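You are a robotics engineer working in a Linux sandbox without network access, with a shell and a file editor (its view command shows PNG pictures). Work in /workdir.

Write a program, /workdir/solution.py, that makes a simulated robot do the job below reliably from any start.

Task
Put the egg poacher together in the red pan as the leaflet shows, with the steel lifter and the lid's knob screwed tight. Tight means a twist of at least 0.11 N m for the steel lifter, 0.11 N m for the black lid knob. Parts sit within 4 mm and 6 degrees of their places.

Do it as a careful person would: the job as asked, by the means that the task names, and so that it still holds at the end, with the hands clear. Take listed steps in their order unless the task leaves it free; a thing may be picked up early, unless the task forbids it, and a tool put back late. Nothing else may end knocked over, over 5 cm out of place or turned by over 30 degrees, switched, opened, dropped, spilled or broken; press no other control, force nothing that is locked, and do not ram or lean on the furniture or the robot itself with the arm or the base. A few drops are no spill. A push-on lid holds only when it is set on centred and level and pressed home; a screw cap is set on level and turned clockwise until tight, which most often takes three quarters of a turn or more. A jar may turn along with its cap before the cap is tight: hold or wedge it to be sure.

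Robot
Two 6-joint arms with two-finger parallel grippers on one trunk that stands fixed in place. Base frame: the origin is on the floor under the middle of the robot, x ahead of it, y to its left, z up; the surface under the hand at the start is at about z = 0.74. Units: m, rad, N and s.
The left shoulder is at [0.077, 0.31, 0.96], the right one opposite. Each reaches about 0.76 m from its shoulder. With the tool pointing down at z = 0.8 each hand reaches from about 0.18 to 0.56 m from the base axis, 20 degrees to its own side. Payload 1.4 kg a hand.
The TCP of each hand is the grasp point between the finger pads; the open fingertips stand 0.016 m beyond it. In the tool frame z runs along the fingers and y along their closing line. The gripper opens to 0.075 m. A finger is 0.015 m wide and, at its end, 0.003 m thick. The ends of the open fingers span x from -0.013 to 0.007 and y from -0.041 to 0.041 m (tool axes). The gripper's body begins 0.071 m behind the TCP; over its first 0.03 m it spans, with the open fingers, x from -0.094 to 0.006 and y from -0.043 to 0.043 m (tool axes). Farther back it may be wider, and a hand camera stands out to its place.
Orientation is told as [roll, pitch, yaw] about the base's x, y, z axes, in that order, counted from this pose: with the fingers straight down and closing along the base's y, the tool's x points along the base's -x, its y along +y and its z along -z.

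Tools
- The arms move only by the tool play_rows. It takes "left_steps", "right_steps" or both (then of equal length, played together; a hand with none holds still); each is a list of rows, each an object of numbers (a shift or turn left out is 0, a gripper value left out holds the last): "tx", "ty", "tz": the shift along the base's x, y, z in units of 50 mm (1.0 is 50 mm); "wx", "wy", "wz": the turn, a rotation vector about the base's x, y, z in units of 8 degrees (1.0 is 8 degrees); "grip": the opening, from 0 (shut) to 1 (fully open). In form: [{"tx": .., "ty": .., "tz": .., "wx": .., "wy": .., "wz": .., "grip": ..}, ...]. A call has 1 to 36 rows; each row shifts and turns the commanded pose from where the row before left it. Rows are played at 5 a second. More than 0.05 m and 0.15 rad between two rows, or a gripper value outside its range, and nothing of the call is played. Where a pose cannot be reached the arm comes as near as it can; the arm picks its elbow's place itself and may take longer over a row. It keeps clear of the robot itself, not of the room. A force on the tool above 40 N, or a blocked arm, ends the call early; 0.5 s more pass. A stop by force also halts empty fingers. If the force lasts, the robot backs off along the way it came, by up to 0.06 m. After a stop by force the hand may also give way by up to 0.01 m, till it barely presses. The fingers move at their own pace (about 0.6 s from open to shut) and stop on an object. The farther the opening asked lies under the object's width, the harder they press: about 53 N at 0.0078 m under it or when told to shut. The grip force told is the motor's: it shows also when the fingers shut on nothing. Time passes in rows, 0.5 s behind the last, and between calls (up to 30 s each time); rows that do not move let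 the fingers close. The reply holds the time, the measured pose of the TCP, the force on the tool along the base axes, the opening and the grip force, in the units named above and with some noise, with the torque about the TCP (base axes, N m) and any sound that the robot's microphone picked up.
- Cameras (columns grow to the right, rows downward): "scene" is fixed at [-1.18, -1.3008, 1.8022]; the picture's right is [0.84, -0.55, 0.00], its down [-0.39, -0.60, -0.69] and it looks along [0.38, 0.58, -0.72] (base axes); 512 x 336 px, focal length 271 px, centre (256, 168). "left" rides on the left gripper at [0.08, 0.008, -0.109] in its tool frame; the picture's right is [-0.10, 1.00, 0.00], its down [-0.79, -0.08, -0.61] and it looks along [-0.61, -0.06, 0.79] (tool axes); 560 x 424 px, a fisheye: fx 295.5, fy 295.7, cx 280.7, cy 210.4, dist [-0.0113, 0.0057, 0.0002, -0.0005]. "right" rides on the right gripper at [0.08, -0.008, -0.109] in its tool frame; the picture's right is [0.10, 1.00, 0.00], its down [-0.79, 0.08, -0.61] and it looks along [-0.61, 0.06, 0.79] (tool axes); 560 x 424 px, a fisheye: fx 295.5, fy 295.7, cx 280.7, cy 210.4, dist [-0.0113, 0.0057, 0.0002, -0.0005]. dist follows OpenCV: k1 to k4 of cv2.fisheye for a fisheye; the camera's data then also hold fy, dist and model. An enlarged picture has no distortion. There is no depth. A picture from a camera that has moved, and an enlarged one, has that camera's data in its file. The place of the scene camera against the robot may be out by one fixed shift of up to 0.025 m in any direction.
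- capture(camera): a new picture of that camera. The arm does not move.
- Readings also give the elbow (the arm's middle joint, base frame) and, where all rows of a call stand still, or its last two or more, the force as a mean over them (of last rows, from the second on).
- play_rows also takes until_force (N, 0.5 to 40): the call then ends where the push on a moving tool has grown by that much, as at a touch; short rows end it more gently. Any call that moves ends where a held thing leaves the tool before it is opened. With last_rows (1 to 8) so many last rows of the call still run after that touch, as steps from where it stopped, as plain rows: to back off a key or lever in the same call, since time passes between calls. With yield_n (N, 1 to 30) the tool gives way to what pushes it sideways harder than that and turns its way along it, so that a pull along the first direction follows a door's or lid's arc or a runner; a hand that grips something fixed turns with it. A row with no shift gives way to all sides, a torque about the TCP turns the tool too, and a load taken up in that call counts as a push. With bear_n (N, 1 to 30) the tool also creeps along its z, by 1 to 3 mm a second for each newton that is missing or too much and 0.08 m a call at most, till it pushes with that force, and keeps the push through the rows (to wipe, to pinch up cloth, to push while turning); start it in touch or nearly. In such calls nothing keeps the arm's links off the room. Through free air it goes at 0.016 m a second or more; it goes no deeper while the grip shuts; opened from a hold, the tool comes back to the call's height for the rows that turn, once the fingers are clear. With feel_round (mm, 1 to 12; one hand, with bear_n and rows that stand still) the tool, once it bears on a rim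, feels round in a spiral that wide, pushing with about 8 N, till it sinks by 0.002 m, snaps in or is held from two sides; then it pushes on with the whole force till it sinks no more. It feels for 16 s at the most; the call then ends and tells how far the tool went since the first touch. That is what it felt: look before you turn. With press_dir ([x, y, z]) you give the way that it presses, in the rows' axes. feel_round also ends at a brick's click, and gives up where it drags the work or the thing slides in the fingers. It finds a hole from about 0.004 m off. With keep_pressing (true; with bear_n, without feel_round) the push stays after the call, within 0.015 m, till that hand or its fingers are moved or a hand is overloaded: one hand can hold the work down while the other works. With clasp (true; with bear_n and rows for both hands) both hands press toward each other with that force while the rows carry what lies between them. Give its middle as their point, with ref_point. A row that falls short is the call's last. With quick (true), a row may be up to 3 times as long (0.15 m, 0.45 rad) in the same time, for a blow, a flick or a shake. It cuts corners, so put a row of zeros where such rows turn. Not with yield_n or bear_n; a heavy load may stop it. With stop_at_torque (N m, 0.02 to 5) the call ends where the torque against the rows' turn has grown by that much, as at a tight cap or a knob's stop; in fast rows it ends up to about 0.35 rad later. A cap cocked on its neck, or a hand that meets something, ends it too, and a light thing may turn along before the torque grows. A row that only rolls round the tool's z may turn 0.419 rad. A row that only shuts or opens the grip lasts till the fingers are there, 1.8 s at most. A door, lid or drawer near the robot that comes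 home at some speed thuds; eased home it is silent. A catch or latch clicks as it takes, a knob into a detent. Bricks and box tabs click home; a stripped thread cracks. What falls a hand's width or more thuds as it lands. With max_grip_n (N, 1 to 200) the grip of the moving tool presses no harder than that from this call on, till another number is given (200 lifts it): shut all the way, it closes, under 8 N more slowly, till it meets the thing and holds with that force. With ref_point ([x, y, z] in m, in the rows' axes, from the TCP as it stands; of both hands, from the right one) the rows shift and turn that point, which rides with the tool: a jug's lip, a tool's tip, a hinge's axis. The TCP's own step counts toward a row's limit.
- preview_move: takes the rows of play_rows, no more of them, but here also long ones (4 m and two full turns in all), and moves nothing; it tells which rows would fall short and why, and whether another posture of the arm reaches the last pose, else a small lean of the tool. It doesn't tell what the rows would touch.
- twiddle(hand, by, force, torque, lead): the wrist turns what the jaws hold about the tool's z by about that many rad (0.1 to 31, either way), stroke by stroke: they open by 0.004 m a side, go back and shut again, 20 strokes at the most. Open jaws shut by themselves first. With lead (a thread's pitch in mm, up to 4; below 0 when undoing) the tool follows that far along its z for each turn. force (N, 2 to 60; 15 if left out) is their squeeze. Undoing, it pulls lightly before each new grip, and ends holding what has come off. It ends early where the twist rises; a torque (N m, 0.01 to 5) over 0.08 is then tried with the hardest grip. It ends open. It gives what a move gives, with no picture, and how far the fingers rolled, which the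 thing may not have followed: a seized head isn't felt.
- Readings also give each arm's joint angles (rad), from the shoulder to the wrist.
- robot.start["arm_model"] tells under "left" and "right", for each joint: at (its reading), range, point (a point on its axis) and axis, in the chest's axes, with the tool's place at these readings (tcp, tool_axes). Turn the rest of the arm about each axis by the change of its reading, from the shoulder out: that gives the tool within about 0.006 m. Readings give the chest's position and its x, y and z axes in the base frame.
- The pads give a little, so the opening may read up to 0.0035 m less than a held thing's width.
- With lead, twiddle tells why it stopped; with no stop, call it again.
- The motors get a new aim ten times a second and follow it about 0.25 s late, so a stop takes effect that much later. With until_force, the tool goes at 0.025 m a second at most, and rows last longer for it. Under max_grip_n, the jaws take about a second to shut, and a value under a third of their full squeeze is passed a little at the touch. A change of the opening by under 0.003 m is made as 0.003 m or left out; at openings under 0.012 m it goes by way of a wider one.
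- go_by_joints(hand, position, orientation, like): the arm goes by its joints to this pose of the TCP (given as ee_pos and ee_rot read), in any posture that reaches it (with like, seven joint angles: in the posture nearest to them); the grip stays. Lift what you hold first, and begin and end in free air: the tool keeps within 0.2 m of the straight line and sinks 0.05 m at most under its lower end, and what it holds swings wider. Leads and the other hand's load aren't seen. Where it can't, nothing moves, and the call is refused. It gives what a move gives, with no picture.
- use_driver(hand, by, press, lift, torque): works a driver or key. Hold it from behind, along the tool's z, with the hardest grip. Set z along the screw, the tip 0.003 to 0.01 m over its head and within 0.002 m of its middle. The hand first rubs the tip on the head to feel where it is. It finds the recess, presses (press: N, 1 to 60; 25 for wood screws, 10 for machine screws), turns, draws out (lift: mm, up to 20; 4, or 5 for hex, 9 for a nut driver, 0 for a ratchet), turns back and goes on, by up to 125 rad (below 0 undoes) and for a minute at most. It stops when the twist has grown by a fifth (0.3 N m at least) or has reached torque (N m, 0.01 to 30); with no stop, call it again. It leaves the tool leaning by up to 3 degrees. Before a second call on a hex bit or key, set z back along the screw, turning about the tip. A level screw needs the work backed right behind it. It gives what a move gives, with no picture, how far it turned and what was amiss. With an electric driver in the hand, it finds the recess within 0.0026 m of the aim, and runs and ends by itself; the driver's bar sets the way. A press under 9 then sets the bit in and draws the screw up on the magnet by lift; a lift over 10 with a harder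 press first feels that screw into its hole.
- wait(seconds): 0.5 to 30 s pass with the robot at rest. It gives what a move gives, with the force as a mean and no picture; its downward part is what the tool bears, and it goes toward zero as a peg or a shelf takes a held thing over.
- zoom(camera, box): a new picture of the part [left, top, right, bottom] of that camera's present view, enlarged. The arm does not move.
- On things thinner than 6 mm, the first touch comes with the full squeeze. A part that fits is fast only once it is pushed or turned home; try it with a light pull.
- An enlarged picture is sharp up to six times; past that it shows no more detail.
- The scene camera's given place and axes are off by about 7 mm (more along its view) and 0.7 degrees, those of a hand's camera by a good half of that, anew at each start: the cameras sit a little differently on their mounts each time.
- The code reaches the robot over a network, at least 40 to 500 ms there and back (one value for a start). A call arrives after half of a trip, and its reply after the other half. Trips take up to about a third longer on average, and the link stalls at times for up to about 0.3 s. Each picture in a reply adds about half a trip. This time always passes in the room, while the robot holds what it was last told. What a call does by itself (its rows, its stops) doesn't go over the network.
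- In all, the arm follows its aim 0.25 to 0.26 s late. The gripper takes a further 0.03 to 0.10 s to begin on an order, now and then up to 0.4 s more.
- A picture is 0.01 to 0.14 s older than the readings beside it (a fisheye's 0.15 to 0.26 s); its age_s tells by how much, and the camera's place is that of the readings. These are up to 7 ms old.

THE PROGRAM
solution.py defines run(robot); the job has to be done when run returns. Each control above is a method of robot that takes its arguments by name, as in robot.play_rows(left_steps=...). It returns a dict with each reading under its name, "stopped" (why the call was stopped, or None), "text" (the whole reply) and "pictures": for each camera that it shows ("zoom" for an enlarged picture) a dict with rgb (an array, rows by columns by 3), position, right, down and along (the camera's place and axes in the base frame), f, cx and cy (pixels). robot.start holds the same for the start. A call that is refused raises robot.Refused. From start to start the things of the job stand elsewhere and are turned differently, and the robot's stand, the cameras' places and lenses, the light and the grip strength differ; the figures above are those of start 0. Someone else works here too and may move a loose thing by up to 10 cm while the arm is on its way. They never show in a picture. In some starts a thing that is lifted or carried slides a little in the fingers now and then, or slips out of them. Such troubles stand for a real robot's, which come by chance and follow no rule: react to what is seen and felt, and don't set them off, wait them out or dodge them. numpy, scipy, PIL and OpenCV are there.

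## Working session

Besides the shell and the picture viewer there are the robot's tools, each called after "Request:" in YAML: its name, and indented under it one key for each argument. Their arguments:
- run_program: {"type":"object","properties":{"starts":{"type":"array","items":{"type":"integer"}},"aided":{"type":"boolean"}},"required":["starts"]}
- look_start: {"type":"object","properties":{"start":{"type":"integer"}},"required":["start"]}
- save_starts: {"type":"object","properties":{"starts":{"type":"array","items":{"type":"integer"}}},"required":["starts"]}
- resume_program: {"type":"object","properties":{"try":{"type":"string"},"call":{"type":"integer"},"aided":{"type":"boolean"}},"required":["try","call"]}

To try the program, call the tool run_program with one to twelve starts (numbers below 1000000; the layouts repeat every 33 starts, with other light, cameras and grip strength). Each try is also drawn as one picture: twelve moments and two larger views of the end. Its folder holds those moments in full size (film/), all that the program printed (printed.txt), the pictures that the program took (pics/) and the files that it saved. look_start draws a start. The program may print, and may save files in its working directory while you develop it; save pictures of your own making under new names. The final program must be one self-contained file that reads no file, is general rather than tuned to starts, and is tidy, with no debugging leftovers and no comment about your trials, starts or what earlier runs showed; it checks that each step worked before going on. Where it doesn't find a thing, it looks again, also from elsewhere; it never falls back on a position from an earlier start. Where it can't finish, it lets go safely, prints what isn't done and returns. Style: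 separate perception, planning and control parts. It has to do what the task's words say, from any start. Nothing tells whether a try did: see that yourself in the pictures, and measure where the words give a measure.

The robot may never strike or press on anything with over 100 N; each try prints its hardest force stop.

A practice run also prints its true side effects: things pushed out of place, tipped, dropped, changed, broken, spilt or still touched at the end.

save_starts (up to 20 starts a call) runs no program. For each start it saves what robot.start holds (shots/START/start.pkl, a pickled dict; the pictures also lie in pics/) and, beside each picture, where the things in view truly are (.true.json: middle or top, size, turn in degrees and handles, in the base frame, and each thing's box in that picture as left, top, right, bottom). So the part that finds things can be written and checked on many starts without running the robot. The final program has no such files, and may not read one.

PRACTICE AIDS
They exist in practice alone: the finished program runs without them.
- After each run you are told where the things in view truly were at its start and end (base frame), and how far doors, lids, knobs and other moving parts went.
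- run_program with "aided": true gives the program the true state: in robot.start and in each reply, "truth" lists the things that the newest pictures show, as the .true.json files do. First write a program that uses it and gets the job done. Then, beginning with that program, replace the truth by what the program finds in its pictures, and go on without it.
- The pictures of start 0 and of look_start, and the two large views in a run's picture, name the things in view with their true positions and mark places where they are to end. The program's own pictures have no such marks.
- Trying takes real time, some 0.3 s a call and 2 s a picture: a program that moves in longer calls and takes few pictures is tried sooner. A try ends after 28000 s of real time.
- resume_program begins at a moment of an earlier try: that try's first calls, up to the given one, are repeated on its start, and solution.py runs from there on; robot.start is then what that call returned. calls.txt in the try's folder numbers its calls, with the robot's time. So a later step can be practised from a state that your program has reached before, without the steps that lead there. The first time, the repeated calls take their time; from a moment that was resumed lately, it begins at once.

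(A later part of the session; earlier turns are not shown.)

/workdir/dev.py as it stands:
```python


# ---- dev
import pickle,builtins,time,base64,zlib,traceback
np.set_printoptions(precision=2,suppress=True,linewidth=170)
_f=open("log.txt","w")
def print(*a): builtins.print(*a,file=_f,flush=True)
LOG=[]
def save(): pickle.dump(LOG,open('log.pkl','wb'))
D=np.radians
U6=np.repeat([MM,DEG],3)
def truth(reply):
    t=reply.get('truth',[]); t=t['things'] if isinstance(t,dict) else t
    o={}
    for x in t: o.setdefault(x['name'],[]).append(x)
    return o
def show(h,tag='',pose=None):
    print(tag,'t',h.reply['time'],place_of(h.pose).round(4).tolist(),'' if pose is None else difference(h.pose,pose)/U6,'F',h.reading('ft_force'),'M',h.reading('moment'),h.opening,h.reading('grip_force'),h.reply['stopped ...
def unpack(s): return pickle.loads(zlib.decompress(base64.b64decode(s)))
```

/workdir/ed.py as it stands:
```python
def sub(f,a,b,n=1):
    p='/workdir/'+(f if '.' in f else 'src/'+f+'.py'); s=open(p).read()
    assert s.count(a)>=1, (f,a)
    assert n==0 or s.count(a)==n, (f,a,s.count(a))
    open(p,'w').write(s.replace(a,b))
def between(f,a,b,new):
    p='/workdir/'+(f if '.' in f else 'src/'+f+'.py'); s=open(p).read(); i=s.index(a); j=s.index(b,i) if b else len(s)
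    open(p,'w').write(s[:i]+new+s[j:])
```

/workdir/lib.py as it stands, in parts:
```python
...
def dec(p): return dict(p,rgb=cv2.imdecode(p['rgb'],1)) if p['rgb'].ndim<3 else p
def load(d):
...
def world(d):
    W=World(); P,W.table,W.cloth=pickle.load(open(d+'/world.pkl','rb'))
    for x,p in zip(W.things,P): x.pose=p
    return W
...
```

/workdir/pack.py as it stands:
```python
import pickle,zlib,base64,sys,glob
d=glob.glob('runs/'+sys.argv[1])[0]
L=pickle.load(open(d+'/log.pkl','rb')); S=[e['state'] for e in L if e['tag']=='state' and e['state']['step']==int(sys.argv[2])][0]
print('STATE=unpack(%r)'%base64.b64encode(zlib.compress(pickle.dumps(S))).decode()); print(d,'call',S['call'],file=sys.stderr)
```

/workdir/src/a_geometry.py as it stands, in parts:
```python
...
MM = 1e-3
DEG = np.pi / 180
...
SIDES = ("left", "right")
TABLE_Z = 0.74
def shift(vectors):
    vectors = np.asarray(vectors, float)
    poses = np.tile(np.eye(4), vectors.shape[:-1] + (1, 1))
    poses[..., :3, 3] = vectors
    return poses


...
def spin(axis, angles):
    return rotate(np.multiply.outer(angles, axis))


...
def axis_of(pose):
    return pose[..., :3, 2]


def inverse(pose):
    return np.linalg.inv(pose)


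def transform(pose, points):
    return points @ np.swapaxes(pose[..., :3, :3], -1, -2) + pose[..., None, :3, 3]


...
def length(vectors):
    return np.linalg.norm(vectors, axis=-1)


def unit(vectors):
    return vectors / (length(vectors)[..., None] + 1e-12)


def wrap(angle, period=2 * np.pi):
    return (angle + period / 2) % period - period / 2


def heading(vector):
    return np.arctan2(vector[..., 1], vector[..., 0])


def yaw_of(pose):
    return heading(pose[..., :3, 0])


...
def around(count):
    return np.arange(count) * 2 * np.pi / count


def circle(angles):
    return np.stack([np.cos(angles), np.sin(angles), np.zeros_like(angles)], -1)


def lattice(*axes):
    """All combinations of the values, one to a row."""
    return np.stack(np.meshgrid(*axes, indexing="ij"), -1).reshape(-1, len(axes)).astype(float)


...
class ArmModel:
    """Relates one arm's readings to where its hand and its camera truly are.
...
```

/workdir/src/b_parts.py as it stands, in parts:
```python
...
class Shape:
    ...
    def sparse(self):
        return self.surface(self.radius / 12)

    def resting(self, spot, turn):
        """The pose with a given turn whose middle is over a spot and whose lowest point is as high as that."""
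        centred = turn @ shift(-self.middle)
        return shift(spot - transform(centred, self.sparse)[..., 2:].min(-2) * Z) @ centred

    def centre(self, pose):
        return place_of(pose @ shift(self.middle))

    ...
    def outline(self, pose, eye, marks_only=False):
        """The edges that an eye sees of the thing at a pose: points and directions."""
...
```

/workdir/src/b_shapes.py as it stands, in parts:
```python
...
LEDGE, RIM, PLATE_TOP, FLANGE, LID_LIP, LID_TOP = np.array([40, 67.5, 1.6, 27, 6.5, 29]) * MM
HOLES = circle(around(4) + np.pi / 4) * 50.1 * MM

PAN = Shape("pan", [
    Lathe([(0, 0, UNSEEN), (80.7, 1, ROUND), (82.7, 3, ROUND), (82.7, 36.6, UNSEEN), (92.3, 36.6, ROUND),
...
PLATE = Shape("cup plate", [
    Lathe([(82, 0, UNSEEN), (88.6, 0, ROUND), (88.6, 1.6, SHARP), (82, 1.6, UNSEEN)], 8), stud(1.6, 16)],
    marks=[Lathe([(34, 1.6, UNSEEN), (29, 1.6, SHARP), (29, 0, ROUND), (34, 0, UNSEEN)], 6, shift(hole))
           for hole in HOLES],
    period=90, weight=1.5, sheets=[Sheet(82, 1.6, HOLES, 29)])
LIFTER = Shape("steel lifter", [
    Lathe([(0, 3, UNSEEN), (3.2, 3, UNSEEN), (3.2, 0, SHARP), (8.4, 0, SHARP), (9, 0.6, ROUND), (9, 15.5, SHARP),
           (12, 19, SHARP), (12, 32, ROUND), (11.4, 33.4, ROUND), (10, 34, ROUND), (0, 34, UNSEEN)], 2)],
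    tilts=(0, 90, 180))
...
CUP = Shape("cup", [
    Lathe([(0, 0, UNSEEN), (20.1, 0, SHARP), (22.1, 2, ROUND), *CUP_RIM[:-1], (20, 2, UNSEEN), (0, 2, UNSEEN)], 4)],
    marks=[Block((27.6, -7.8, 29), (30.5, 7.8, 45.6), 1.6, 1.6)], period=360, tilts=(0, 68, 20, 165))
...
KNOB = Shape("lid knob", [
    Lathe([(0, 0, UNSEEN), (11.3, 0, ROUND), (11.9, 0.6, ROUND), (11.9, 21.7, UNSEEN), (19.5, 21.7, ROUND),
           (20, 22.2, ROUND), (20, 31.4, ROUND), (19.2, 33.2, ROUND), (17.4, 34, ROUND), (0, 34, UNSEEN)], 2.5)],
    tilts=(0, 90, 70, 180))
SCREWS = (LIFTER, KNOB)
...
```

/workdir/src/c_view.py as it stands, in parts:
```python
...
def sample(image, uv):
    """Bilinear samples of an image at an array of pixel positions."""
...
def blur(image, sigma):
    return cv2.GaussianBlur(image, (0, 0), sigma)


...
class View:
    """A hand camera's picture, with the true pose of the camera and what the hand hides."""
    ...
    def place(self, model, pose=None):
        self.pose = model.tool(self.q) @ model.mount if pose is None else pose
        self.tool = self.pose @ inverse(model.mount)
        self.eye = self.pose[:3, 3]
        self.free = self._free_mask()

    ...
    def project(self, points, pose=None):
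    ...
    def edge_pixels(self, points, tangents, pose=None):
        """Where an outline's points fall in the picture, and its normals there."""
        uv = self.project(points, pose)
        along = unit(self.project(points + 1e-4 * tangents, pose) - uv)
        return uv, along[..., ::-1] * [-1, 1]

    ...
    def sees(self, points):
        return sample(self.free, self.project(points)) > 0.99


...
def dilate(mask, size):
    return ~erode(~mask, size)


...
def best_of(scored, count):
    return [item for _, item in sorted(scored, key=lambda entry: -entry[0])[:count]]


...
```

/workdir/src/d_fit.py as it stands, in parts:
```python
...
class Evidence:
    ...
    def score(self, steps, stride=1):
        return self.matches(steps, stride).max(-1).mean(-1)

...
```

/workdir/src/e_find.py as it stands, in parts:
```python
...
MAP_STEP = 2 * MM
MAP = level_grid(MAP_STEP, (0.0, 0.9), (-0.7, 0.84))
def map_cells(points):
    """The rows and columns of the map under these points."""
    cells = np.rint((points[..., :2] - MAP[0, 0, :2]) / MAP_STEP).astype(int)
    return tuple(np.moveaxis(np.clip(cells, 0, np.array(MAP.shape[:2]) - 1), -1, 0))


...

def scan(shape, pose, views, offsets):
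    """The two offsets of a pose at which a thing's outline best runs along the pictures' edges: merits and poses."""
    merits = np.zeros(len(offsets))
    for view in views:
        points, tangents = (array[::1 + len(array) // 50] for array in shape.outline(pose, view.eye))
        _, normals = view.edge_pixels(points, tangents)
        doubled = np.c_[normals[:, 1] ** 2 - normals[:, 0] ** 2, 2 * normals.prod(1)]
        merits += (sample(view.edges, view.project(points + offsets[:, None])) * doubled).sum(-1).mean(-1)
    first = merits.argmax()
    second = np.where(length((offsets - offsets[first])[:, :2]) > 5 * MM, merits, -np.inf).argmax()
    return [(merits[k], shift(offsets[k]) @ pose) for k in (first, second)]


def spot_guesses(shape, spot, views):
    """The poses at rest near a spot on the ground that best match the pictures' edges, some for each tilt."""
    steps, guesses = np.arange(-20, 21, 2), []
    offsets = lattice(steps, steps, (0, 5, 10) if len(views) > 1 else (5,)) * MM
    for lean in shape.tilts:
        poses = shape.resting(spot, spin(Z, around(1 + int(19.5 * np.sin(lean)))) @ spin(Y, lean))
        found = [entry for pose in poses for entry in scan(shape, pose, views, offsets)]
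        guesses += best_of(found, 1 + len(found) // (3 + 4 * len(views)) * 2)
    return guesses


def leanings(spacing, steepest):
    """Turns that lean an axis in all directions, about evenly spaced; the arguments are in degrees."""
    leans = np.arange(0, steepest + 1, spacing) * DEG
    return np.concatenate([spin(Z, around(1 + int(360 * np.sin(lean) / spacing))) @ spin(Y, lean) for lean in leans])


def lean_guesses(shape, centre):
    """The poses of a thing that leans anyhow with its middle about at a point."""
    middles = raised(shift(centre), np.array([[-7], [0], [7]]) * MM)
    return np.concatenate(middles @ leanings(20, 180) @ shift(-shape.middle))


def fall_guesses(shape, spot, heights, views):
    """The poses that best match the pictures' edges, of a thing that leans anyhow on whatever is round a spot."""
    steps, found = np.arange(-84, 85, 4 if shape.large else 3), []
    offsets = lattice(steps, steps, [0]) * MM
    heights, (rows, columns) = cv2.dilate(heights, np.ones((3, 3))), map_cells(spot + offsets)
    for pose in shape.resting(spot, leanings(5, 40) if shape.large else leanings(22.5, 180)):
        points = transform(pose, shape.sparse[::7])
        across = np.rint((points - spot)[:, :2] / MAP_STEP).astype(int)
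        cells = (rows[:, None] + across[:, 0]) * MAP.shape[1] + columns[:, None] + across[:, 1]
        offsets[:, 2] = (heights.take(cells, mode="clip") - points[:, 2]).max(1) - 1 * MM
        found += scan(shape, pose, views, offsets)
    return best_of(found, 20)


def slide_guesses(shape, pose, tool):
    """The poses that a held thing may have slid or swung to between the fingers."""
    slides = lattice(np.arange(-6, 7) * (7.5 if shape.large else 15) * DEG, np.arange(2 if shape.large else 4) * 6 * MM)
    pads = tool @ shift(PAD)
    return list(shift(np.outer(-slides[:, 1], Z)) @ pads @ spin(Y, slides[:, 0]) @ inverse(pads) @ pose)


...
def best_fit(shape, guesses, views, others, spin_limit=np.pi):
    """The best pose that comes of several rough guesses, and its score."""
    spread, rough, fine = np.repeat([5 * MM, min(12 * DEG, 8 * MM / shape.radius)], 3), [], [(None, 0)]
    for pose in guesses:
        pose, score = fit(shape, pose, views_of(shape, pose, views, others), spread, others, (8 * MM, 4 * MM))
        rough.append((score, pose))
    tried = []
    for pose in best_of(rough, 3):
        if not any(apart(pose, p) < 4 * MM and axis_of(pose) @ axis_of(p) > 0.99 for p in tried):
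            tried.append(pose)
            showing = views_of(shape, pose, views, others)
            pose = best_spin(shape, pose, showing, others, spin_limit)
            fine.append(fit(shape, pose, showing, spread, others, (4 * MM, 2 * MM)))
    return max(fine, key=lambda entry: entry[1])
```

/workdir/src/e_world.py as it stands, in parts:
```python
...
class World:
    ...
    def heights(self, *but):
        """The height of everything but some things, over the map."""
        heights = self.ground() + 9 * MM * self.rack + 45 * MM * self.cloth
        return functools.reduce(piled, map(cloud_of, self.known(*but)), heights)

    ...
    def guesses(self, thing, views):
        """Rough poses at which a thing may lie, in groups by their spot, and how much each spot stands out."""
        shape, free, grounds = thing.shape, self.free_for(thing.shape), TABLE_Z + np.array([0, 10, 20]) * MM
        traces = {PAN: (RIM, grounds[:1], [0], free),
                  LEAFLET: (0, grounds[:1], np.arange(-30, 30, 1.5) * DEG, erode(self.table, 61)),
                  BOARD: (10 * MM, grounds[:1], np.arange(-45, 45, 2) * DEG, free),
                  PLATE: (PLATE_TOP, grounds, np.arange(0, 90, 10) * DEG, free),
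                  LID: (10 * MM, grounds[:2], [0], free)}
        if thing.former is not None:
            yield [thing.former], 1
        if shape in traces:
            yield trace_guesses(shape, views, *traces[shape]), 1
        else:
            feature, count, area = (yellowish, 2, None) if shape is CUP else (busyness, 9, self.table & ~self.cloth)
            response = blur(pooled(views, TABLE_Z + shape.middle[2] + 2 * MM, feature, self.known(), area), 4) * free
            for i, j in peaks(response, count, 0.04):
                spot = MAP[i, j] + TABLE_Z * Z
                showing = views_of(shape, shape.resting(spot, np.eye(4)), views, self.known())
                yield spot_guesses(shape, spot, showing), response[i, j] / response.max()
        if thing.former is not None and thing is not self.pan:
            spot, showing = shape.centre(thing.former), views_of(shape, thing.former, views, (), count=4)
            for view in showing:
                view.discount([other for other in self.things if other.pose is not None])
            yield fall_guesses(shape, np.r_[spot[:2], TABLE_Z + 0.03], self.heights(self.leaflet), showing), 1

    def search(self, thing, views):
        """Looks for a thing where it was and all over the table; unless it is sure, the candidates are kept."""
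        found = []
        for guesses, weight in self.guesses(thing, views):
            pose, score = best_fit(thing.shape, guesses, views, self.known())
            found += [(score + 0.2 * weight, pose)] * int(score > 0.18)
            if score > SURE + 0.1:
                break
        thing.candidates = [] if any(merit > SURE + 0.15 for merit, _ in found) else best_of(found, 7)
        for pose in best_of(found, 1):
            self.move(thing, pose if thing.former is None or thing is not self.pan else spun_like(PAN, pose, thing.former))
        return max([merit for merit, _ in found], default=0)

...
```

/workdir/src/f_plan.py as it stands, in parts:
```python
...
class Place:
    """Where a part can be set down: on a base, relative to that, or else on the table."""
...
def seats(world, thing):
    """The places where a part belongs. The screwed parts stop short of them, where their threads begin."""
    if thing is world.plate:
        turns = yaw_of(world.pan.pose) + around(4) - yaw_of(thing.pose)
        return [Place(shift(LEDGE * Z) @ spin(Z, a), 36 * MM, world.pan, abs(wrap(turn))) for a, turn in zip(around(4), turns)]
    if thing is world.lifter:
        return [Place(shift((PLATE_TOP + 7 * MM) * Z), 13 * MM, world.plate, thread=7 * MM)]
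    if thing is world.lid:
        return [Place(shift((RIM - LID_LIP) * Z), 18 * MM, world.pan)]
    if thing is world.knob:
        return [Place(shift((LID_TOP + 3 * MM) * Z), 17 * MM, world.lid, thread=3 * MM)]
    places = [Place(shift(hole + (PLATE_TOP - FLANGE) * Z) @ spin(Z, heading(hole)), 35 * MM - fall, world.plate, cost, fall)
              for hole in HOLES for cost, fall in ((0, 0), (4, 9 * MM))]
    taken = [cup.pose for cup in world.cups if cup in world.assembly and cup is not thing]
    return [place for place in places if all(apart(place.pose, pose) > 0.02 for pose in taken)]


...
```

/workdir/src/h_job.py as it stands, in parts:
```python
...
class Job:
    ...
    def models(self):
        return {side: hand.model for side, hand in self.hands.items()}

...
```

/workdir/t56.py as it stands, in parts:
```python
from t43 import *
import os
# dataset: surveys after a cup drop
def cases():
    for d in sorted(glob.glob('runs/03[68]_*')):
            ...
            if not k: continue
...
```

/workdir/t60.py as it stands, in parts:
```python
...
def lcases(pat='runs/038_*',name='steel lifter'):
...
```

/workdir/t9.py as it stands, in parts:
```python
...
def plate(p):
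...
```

```bash
cd /workdir && export OMP_NUM_THREADS=1 OPENBLAS_NUM_THREADS=1 && cat > /tmp/e5.py <<'EOF'
from ed import *
between('e_find','def scan(','def spot_guesses','''def scan(shape, pose, views, offsets, count=2, spacing=5 * MM):
    """The few offsets of a pose at which a thing's outline best runs along the pictures' edges: merits and poses."""
    merits, found = np.zeros(len(offsets)), []
    for view in views:
        points, tangents = (array[::1 + len(array) // 50] for array in shape.outline(pose, view.eye))
        _, normals = view.edge_pixels(points, tangents)
        doubled = np.c_[normals[:, 1] ** 2 - normals[:, 0] ** 2, 2 * normals.prod(1)]
        merits += (sample(view.edges, view.project(points + offsets[:, None])) * doubled).sum(-1).mean(-1)
    for _ in range(count):
        best = offsets[merits.argmax()]
        found.append((merits.max(), shift(best) @ pose))
        merits[length((offsets - best)[:, :2]) <= spacing] = -np.inf
    return found


''')
between('e_find','def fall_guesses','def slide_guesses','''def fall_guesses(shape, spot, heights, views):
    """Poses that match the pictures' edges, of a thing that leans anyhow on whatever is round a spot, in groups."""
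    steps, found, groups = np.arange(-84, 85, 4 if shape.large else 3), [], []
    offsets = lattice(steps, steps, [0]) * MM
    heights, (rows, columns) = cv2.dilate(heights, np.ones((3, 3))), map_cells(spot + offsets)
    for pose in shape.resting(spot, leanings(5, 40) if shape.large else leanings(22.5, 180)):
        points = transform(pose, shape.sparse[::7])
        across = np.rint((points - spot)[:, :2] / MAP_STEP).astype(int)
        cells = (rows[:, None] + across[:, 0]) * MAP.shape[1] + columns[:, None] + across[:, 1]
        offsets[:, 2] = (heights.take(cells, mode="clip") - points[:, 2]).max(1) - 1 * MM
        found += scan(shape, pose, views, offsets, 5, 12 * MM)
    poses = np.array(best_of(found, len(found)))
    while len(poses) and len(groups) < (5 if shape in SCREWS else 2):
        near = length((shape.centre(poses) - shape.centre(poses[0]))[:, :2]) < shape.radius
        groups.append(poses[near][:8 if shape in SCREWS else 20])
        poses = poses[~near]
    return groups


''')
sub('e_find','''        rough.append((score, pose))
''','''        if not any(o.shape is shape and length(o.centre - shape.centre(pose)) < 8 * MM for o in others):
            rough.append((score, pose))
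''')
sub('e_find','''"""The best pose that comes of several rough guesses, and its score."""''','''"""The best pose that comes of several rough guesses, other than that of a known thing, and its score."""''')
sub('e_find','np.array([[-7], [0], [7]]) * MM','np.array([[-10], [-2], [6]]) * MM')
sub('e_world','''views, (), count=4)''','''views, (), count=8)''')
sub('e_world','''            yield fall_guesses(shape, np.r_[spot[:2], TABLE_Z + 0.03], self.heights(self.leaflet), showing), 1
''','''            if shape is CUP and self.plate in self.assembly:
                yield self.plate.pose @ CUP_SEATS, 1
            for group in fall_guesses(shape, np.r_[spot[:2], TABLE_Z + 0.03], self.heights(self.leaflet), showing):
                yield group, 1
''')
sub('e_world','best_of(found, 7)','best_of(found, 9)')
sub('b_shapes','''HOLES = circle(around(4) + np.pi / 4) * 50.1 * MM
''','''HOLES = circle(around(4) + np.pi / 4) * 50.1 * MM
CUP_SEATS = shift(HOLES + (PLATE_TOP - FLANGE) * Z) @ spin(Z, heading(HOLES))  # on the plate, with the tabs outward
''')
sub('f_plan','''    places = [Place(shift(hole + (PLATE_TOP - FLANGE) * Z) @ spin(Z, heading(hole)), 35 * MM - fall, world.plate, cost, fall)
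              for hole in HOLES for cost, fall in ((0, 0), (4, 9 * MM))]''','''    places = [Place(seat, 35 * MM - fall, world.plate, cost, fall)
              for seat in CUP_SEATS for cost, fall in ((0, 0), (4, 9 * MM))]''')
EOF
PYTHONPATH=. python3 /tmp/e5.py; cat > t61.py <<'EOF'
from t56 import *
from t60 import lcases
if sys.argv[1]=='c':
  C={(d,k):p for d,k,p in pickle.load(open('cupcases.pkl','rb'))}
  for d,k,V,W,cup,t in cases():
    if (d,k) not in C: continue
    t0=time.time(); s=W.search(cup,V); T=C[d,k]
    f=lambda p:(round(length(CUP.centre(p)-CUP.centre(T))*1000),round(np.degrees(np.arccos(np.clip(axis_of(p)@axis_of(T),-1,1)))),round(wrap(yaw_of(inverse(T)@p))/DEG))
    print(d[-2:],k,'%.2f'%s,f(cup.pose),[f(p) for p in cup.candidates],round(time.time()-t0),flush=True)
else:
  for d,k,V,W,th,t in lcases():
    t0=time.time(); s=W.search(th,V)
    f=lambda p:round(length(LIFTER.centre(p)-t['centre'])*1000)
    print(d[-2:],k,'%.2f'%s,f(th.pose),[f(p) for p in th.candidates],round(time.time()-t0),flush=True)
EOF
python3 t61.py c > o1.txt 2>&1 & python3 t61.py l > o2.txt 2>&1; wait; cat o1.txt o2.txt
```

```text
26 1 0.71 (18, 50, 43) [(18, 50, 43), (4, 71, 10), (64, 41, 127), (48, 58, 130)] 25
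26 2 0.81 (6, 1, 0) [] 28
50 4 0.81 (100, 85, 83) [] 41
50 11 0.82 (74, 60, 53) [] 24
50 15 0.71 (74, 60, -99) [(74, 60, -99), (209, 54, -53), (167, 54, -80)] 24
51 6 0.95 (0, 0, 0) [] 6
52 5 0.90 (0, 0, 0) [] 26
53 6 0.81 (6, 4, 1) [] 29
53 9 0.79 (4, 40, 142) [] 33
54 5 0.90 (0, 0, 0) [] 36
55 6 0.78 (104, 40, -122) [] 32
50 2 0.58 78 [78, 10, 62, 234, 313, 327, 295, 132, 87] 30
50 3 0.56 3 [3, 75, 77, 232, 41, 390, 150, 234, 275] 28
51 2 0.73 240 [240, 66, 85, 90, 43, 58, 349, 359, 271] 34
51 3 0.71 238 [238, 3, 92, 68, 66, 357, 38, 290, 350] 31
51 4 0.62 238 [238, 2, 251, 326, 36, 77, 80, 327, 260] 29
52 4 0.64 2 [2, 82, 33, 268, 32, 52, 322, 75, 330] 27
53 4 0.60 28 [28, 5, 78, 68, 308, 253, 57, 390, 202] 32
53 5 0.60 2 [2, 42, 82, 37, 319, 390, 253, 247, 70] 38
54 3 0.54 17 [17, 75, 315, 55, 41, 143, 475, 84, 263] 36
54 4 0.63 5 [5, 15, 58, 253, 72, 146, 316, 383, 324] 31
55 4 0.60 3 [3, 85, 92, 73, 70, 365, 485, 291, 359] 33
55 5 0.61 4 [4, 491, 70, 17, 74, 67, 360, 287, 366] 29
```

```bash
cd /workdir && export OMP_NUM_THREADS=1 OPENBLAS_NUM_THREADS=1 && cat > t62.py <<'EOF'
from lib import *
for d in sorted(glob.glob('runs/03[2568]_*')):
    L=pickle.load(open(d+'/log.pkl','rb')); cal=[e for e in L if e['tag']=='cal']
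    if not cal: continue
    cal=cal[-1]; models={s:ArmModel(s,*cal['models'][s]) for s in SIDES}; R={}
    for tag,S in (('fit cup',CUP),('fit cup plate',PLATE),('fit lid knob',KNOB)):
      es=[e for e in L if e['tag']==tag]; es=es[:4] if S is PLATE else es[::max(1,len(es)//8)]; x=[]
      for e in es:
        v=View(dec(e['pic']),models[e['side']],e['opening']);v.place(models[e['side']],e['pose'])
        p,t=S.outline(e['items'][0][1],v.eye); ok=v.sees(p); p,t=p[ok],t[ok]
        if not len(p): continue
        a=unit(np.cross(t,p-v.eye)); c=sample(blur(v.rgb,2),v.project(p[:,None]+a[:,None]*np.array([[-1.],[0],[1.]])*MM))
        x.append(np.percentile(((c[...,1]+5)/(c[...,2]+5)).max(1),10 if S is CUP else 80))
      if x: R[tag]=np.round([min(x),np.median(x),max(x)],2)
    print(d[-11:],*R.values())
EOF
python3 t62.py
```

```text
032_start15 [1.09 2.22 2.85] [1.01 1.03 1.11] [1.08 1.11 1.16]
032_start16 [0.99 1.   1.1 ]
032_start17 [0.96 2.18 3.01] [1.01 1.02 1.1 ] [1.07 1.11 1.11]
032_start18 [1.   2.23 3.09] [0.98 0.98 0.99] [1.08 1.11 1.21]
032_start19 [1.   2.75 3.65] [1.01 1.02 1.03] [1.08 1.21 1.33]
032_start21 [1.1  2.47 3.08] [1.02 1.06 1.15] [1.1  1.11 1.23]
032_start28 [0.99 1.9  2.41] [0.97 0.97 0.98] [1.01 1.07 1.25]
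032_start30 [1.02 2.14 3.  ] [1.04 1.07 1.2 ] [1.13 1.28 1.41]
035_start23 [1.01 1.02 1.04]
035_start24 [1.72 2.43 3.21] [1.   1.03 1.12] [1.07 1.09 1.11]
035_start29 [1.01 1.02 1.08]
035_start31 [1.01 2.38 2.94] [1.03 1.06 1.13] [1.14 1.18 1.33]
035_start32 [1.04 2.52 3.36] [1.03 1.04 1.08] [1.08 1.17 1.36]
035_start40 [1.   2.02 2.85] [0.96 0.98 1.1 ] [1.03 1.12 1.26]
035_start42 [2.2  2.36 3.22] [1.06 1.07 1.14] [1.11 1.2  1.35]
035_start43 [1.97 2.68 3.4 ] [1.04 1.06 1.12] [1.1  1.15 1.43]
035_start44 [0.99 2.73 2.99] [0.98 0.99 1.02] [1.   1.07 1.12]
035_start45 [1.21 2.27 3.18] [1.04 1.06 1.19] [1.1  1.13 1.33]
036_start22 [0.97 2.43 3.19] [0.96 0.97 1.03] [1.16 1.23 1.4 ]
036_start26 [1.98 2.43 2.96] [0.97 0.97 0.99] [1.   1.08 1.37]
036_start27 [1.8  2.61 3.33] [0.99 1.01 1.08] [1.05 1.1  1.25]
036_start29 [1.01 2.81 3.23] [1.01 1.01 1.08] [1.07 1.1  1.2 ]
036_start46 [1.04 2.14 3.03] [1.02 1.04 1.14] [1.08 1.18 1.32]
036_start47 [1.11 2.64 3.54] [1.04 1.06 1.08] [1.11 1.15 1.37]
036_start48 [1.19 2.46 3.04] [1.01 1.03 1.1 ] [1.07 1.11 1.14]
036_start49 [1.98 2.53 3.78] [0.99 1.01 1.09] [1.06 1.1  1.32]
038_start50 [2.4 2.7 3.3] [1.02 1.03 1.1 ]
038_start51 [0.97 0.98 2.36] [0.97 0.98 0.99]
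038_start52 [2.63 2.71 3.24] [1.04 1.05 1.05]
038_start53 [0.99 3.01 3.36] [0.98 1.   1.05]
038_start54 [1.05 2.21 2.78] [1.02 1.02 1.21]
038_start55 [1.01 2.35 3.34] [1.   1.   1.11] [1.05 1.14 1.38]
```

```bash
cd /workdir; ls; wc -l src/*.py; cat mk.sh; cat e/full.py; cat e/drop.py
```

```text
R.pkl
__pycache__
ba.py
ba2.py
cal0.pkl
cal1.pkl
cal2.pkl
corp.py
cupcases.pkl
dev.py
e
ed.py
fit.py
fit2.py
kin.py
kin0.py
lg.sh
lib.py
m.py
mk.sh
mont.py
o1.txt
o2.txt
pack.py
pics
ref.pkl
runs
sh.py
shots
sm.sh
solution.py
src
src_old
src_old2
src_old3
src_old4
src_old5
src_old6
src_old7
src_old8
st.sh
start0
t1.py
t10.py
t11.py
t12.py
t13.py
t14.py
t15.py
t16.py
t17.py
t18.py
t19.py
t2.py
t20.py
t21.py
t22.py
t23.py
t24.py
t25.py
t26.py
t27.py
t28.py
t29.py
t3.py
t30.py
t31.py
t32.py
t33.py
t34.py
t35.py
t36.py
t37.py
t38.py
t39.py
t4.py
t40.py
t41.py
t42.py
t43.py
t44.py
t45.py
t46.py
t47.py
t48.py
t49.py
t5.py
t50.py
t51.py
t52.py
t53.py
t54.py
t55.py
t56.py
t57.py
t58.py
t59.py
t6.py
t60.py
t61.py
t62.py
t7.py
t8.py
t9.py
tab.py
v
   226 src/a_geometry.py
   191 src/b_parts.py
    47 src/b_shapes.py
   309 src/c_view.py
   124 src/d_fit.py
   158 src/e_find.py
   251 src/e_world.py
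   367 src/f_plan.py
   157 src/g_control.py
   534 src/h_job.py
  2364 total
#!/bin/bash
# mk.sh script.py [runglob [checkpoint]] : dev solution
{ cat /workdir/src/*.py /workdir/dev.py; [ -n "$2" ] && python3 /workdir/pack.py $2 $3; cat $1; } > /workdir/solution.py; python3 -m py_compile /workdir/solution.py
CALLS=[0]; LAST={}; JOB=[None]
class Proxy:
    def __init__(s,r): s._r=r
    def __getattr__(s,k):
        a=getattr(s._r,k)
        if k not in ('play_rows','capture','zoom','wait'): return a
        def f(**kw):
            CALLS[0]+=1; r=a(**kw)
            if 'time' in r: LAST['t']=r['time']
            if r.get('truth') and k!='play_rows': LAST['truth']=truth(r); LAST.setdefault('all',{}).update({k:v for k,v in truth(r).items() if k!='poaching cup' or len(v)==4})
            if r.get('stopped') and 'torque grew' not in r['stopped']: print(T(),'STOPPED',r['stopped'][:200])
            x=[l for l in r.get('text','').split('\n') if re.search('sound|heard|thud|click|crack|out of reach',l)]
            if x: print('   TEXT',str(x)[:250])
            return r
        return f
import re
NAMES={'pan':'red poacher pan','cup':'poaching cup','lid knob':'black lid knob'}
def true_of(thing,pose):
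    c=thing.shape.centre(pose); xs=LAST.get('truth',{}).get(NAMES.get(thing.shape.name,thing.shape.name),[])
    if not xs: return ''
    x=min(xs,key=lambda x:length(c-x['centre']))
    return 'true %s y%.0f t%.0f err %s'%(x['centre'],x['yaw'],x['tilt'],((c-x['centre'])/MM).round(1))
def brief(t): return 'None' if t.pose is None else '%s y%.0f t%.0f'%(t.centre.round(3).tolist(),yaw_of(t.pose)/DEG,tilt(t.pose)/DEG)
def keep(view,tag,items=(),**k):
    p=dict(view.picture); p['rgb']=cv2.imencode('.jpg',p['rgb'],[1,97,cv2.IMWRITE_JPEG_SAMPLING_FACTOR,cv2.IMWRITE_JPEG_SAMPLING_FACTOR_444])[1]
    LOG.append(dict(tag=tag,pic=p,side=view.side,opening=view.opening,pose=view.pose,items=list(items),**k)); return len(LOG)-1
def snap(W): return [t.pose for t in W.things]
def wrapm(cls,name,after=None,before=None):
    f=getattr(cls,name)
    def g(s,*a,**k):
        if before: before(s,*a,**k)
        r=f(s,*a,**k)
        if after: after(s,r,*a,**k)
        return r
    setattr(cls,name,g)
def T(): return '[%d %.0fs]'%(CALLS[0],LAST.get('t',0))
def _measure(W,r,thing,view,spread):
    n=keep(view,'fit '+thing.shape.name,[(thing.shape.name,r[0])],world=snap(W),thing=W.things.index(thing),spread=spread,truth=LAST.get('truth'))
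    print('    #%d'%n,'held' if spread is HELD else 'fit',thing.shape.name,'s%.2f'%r[1],'LOOSE %.2f'%LAST['s']*int(r[1]!=LAST['s']),'moved',(difference(r[0],thing.pose)/U6).round(1),'y%.1f t%.1f'%(yaw_of(r[0])/DEG,tilt(r[0])/DEG),true_of(thing,r[0]))
wrapm(World,'measure',_measure)
def _fit(W,r,thing,views,spread,pose=None):
    LAST['s']=r[1]
    if len(views)!=1: print('    refit',thing.shape.name,len(views),round(r[1],2))
    elif views[0].lens is not None: print('    watch',thing.shape.name,round(r[1],2))
wrapm(World,'fit',_fit)
def _refind(W,r,thing,close):
    n=keep(close,'refind',[(thing.shape.name,thing.pose)],world=snap(W),thing=W.things.index(thing),truth=LAST.get('truth'))
    print('    #%d refind'%n,thing.shape.name,'s%.2f'%r,brief(thing),true_of(thing,thing.pose))
wrapm(World,'refind',_refind)
wrapm(World,'doubted',lambda W,r,v,*b:keep(v,'wide',[(t.shape.name,t.pose) for t in W.known() if t.shape is not LEAFLET],world=snap(W)))
wrapm(World,'search',lambda W,r,t,*a:print('  search',t.shape.name,'s%.2f'%r,brief(t),len(t.candidates),'cpu %.0f'%time.process_time()))
def _views(W,views,*a):
    n=len(LOG)
    for v in views: keep(v,'survey' if not any(e['tag']=='mapped' for e in LOG) else 'resurvey',group=n)
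    LOG.append(dict(tag='cal',models={s:(m.given_mount,m.errors) for s,m in JOB[0].models.items()})); LOG.append(dict(tag='mapped',world=snap(W),state=state(JOB[0]),truth=dict(LAST.get('all',{})))); save()
wrapm(World,'map_all',before=_views); wrapm(World,'update',before=_views)
def ginfo(shape,grip,g): return 'grip%d pitch %.0f'%(GRIPS[shape].index(grip),np.arctan2(-g[2,0],-g[2,2])/DEG)
wrapm(Planner,'placing',lambda P,r,side,grip,held,*a:print('  placing','goal' if r[0] in P.goals else 'stop','fall'*(r[0].fall>0),place_of(r[0].pose).round(3).tolist(),'tilt %.0f'%(tilt(r[0].pose)/DEG),'q',P.rater.models[side].joints(r[1])))
wrapm(Job,'pick_up',lambda J,r,P:print('  picked',J.load.hand.side,ginfo(P.shape,J.load.grip,inverse(J.load.held)),'w',J.load.hand.opening,'F',J.load.hand.reading('ft_force'),'q',J.load.hand.q),lambda J,P:print(T(),'PICK',P.shape.name,brief(P.thing),'cost %.1f'%P.grasp()[0]))
wrapm(Job,'look_at',lambda J,r,t:print('  look_at',t.shape.name,r.side,place_of(r.pose).round(3).tolist(),'q',r.q))
wrapm(Hand,'drag',lambda h,r,p:print('  DRAGGED',(difference(h.pose,p)/U6).round(1),'F',h.force))
wrapm(Job,'let_go',before=lambda J:print('  LET GO'))
wrapm(Hand,'approach',lambda h,r,poses,**k:print('    approached',(difference(h.pose,poses[-1])/U6).round(1),'F',h.force.round(1)))
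wrapm(Hand,'touch_down',lambda h,r,p:print('    down %.1f'%(r/MM),(difference(h.pose,p)/U6).round(1),'F',h.force.round(1)))
wrapm(Job,'misfit',lambda J,r,h,t,p:print('  MISFIT',t.shape.name,(r/U6).round(1)))
def _follow(h,r,path,*a,**k):
    if 'stop_at_torque' in k: print('    stroke',r,'yaw %.0f -> %.0f'%(yaw_of(h.model.tool(path[0]))/DEG,yaw_of(h.pose)/DEG),'F',h.reading('ft_force'),'Mz',h.reading('moment')[2],'w',h.opening)
wrapm(Hand,'follow',_follow)
def state(J):
    W=J.world; i=W.things.index
    return dict(models={s:(m.given_mount,m.errors) for s,m in J.models.items()},poses=snap(W),former=[t.former for t in W.things],asm={i(t):p for t,p in W.assembly.items()},maps=[np.packbits(m) for m in (W.table,W.cloth,W.rack)],active=J.active and J.active.side,lens={s:{k:v for k,v in h.lens.picture.items() if k!='rgb'} for s,h in J.hands.items()},
        flags=(J.calibrated,J.squared,J.cups_checked,[i(t) for t in J.tight],J.mishaps),load=J.load and (J.load.hand.side,i(J.load.thing),GRIPS[J.load.thing.shape].index(J.load.grip),J.load.held))
STEP=[0]
class Until(BaseException): pass
_take=Job.take_step
def take_step(J):
    if STEP[0]>=globals().get('UNTIL',99) or not J.mishaps and J.to_do()[0][0] in globals().get('STOP_AT',()): raise Until()
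    if J.calibrated: LOG.append(dict(tag='state',state=dict(state(J),step=STEP[0],call=CALLS[0])))
    print(T(),'STEP',STEP[0],J.to_do()[0][0],'m%d'%J.mishaps,'cpu %.0f'%time.process_time(),'mem %d'%(resource.getrusage(0).ru_maxrss/1024)); save(); STEP[0]+=1
    try: _take(J)
    except Mishap: raise
    except Exception: print('EXC',traceback.format_exc()); raise
Job.take_step=take_step
import resource
_Job=Job
def Job(robot):
    if 'STATE' in globals():
        S=STATE; STEP[0]=S['step']; CALLS[0]=S['call']
        for s in SIDES: robot.start.setdefault('pictures',{})[s]=dict(S['lens'][s],rgb=np.zeros((424,560,3),np.uint8))
    J=JOB[0]=_Job(robot); W=J.world
    if 'STATE' in globals():
        for s,h in J.hands.items(): h.model=ArmModel(s,*S['models'][s])
        for t,p,f in zip(W.things,S['poses'],S.get('former',[None]*12)): t.pose=p; t.former=f
        W.assembly={W.things[k]:p for k,p in S['asm'].items()}; J.active=J.hands.get(S['active'])
        W.table,W.cloth,W.rack=(np.unpackbits(m)[:W.table.size].reshape(W.table.shape)>0 for m in S['maps'])
        J.calibrated,J.squared,J.cups_checked,tight,J.mishaps=S.get('flags') or (True,S['step']>3,False,[11]*(S['step']>2),0); J.tight={W.things[k] for k in tight}
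        if S.get('load'): s,k,g,held=S['load']; J.load=Load(J.hands[s],GRIPS[W.things[k].shape][g],W.things[k],held)
        LOG.append(dict(tag='cal',models=S['models'])); LOG.append(dict(tag='mapped',world=snap(W)))
    return J
_run=run
def run(robot):
    try: _run(Proxy(robot))
    except Until: pass
    except Exception: print('EXC',traceback.format_exc())
    print(T(),'END cpu %.0f'%time.process_time(),'mem %d'%(resource.getrusage(0).ru_maxrss/1024)); save()
DROP=globals().get('DROP') or (PLATE,LIFTER,CUP,LID,KNOB)
DROPPED=set()
_co=_Job.carry_over
def carry_over(J,planner,aside):
    hand,thing=J.load.hand,J.load.thing
    place,planned=planner.placing(hand.side,J.load.grip,J.load.held,aside)
    rng=np.random.default_rng(int(abs(hand.pose[0,3])*1e7))
    key=thing.shape if thing.shape is not CUP else (CUP,len(J.world.assembly)>4)
    if place.base and key not in DROPPED and thing.shape in DROP:
        DROPPED.add(key)
        d=unit((place_of(hand.pose)-place_of(planned))*[1,1,0])*rng.uniform(0.005,0.07)
        tool=shift(d)@raised(planned,place.hover+10*MM)
        gap=Relief(J.world.heights(thing)).clearance((tool@J.load.held)[None],thing.shape.sparse,20*MM)[0]
        tool=raised(tool,max(0,16*MM-gap))
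        J.travel(hand,tool)
        hand.open_to(J.load.grip.opening)
        raise Mishap('TEST DROP %s %s'%(thing.shape.name,(d/MM).round()))
    return _co(J,planner,aside)
_Job.carry_over=carry_over
```

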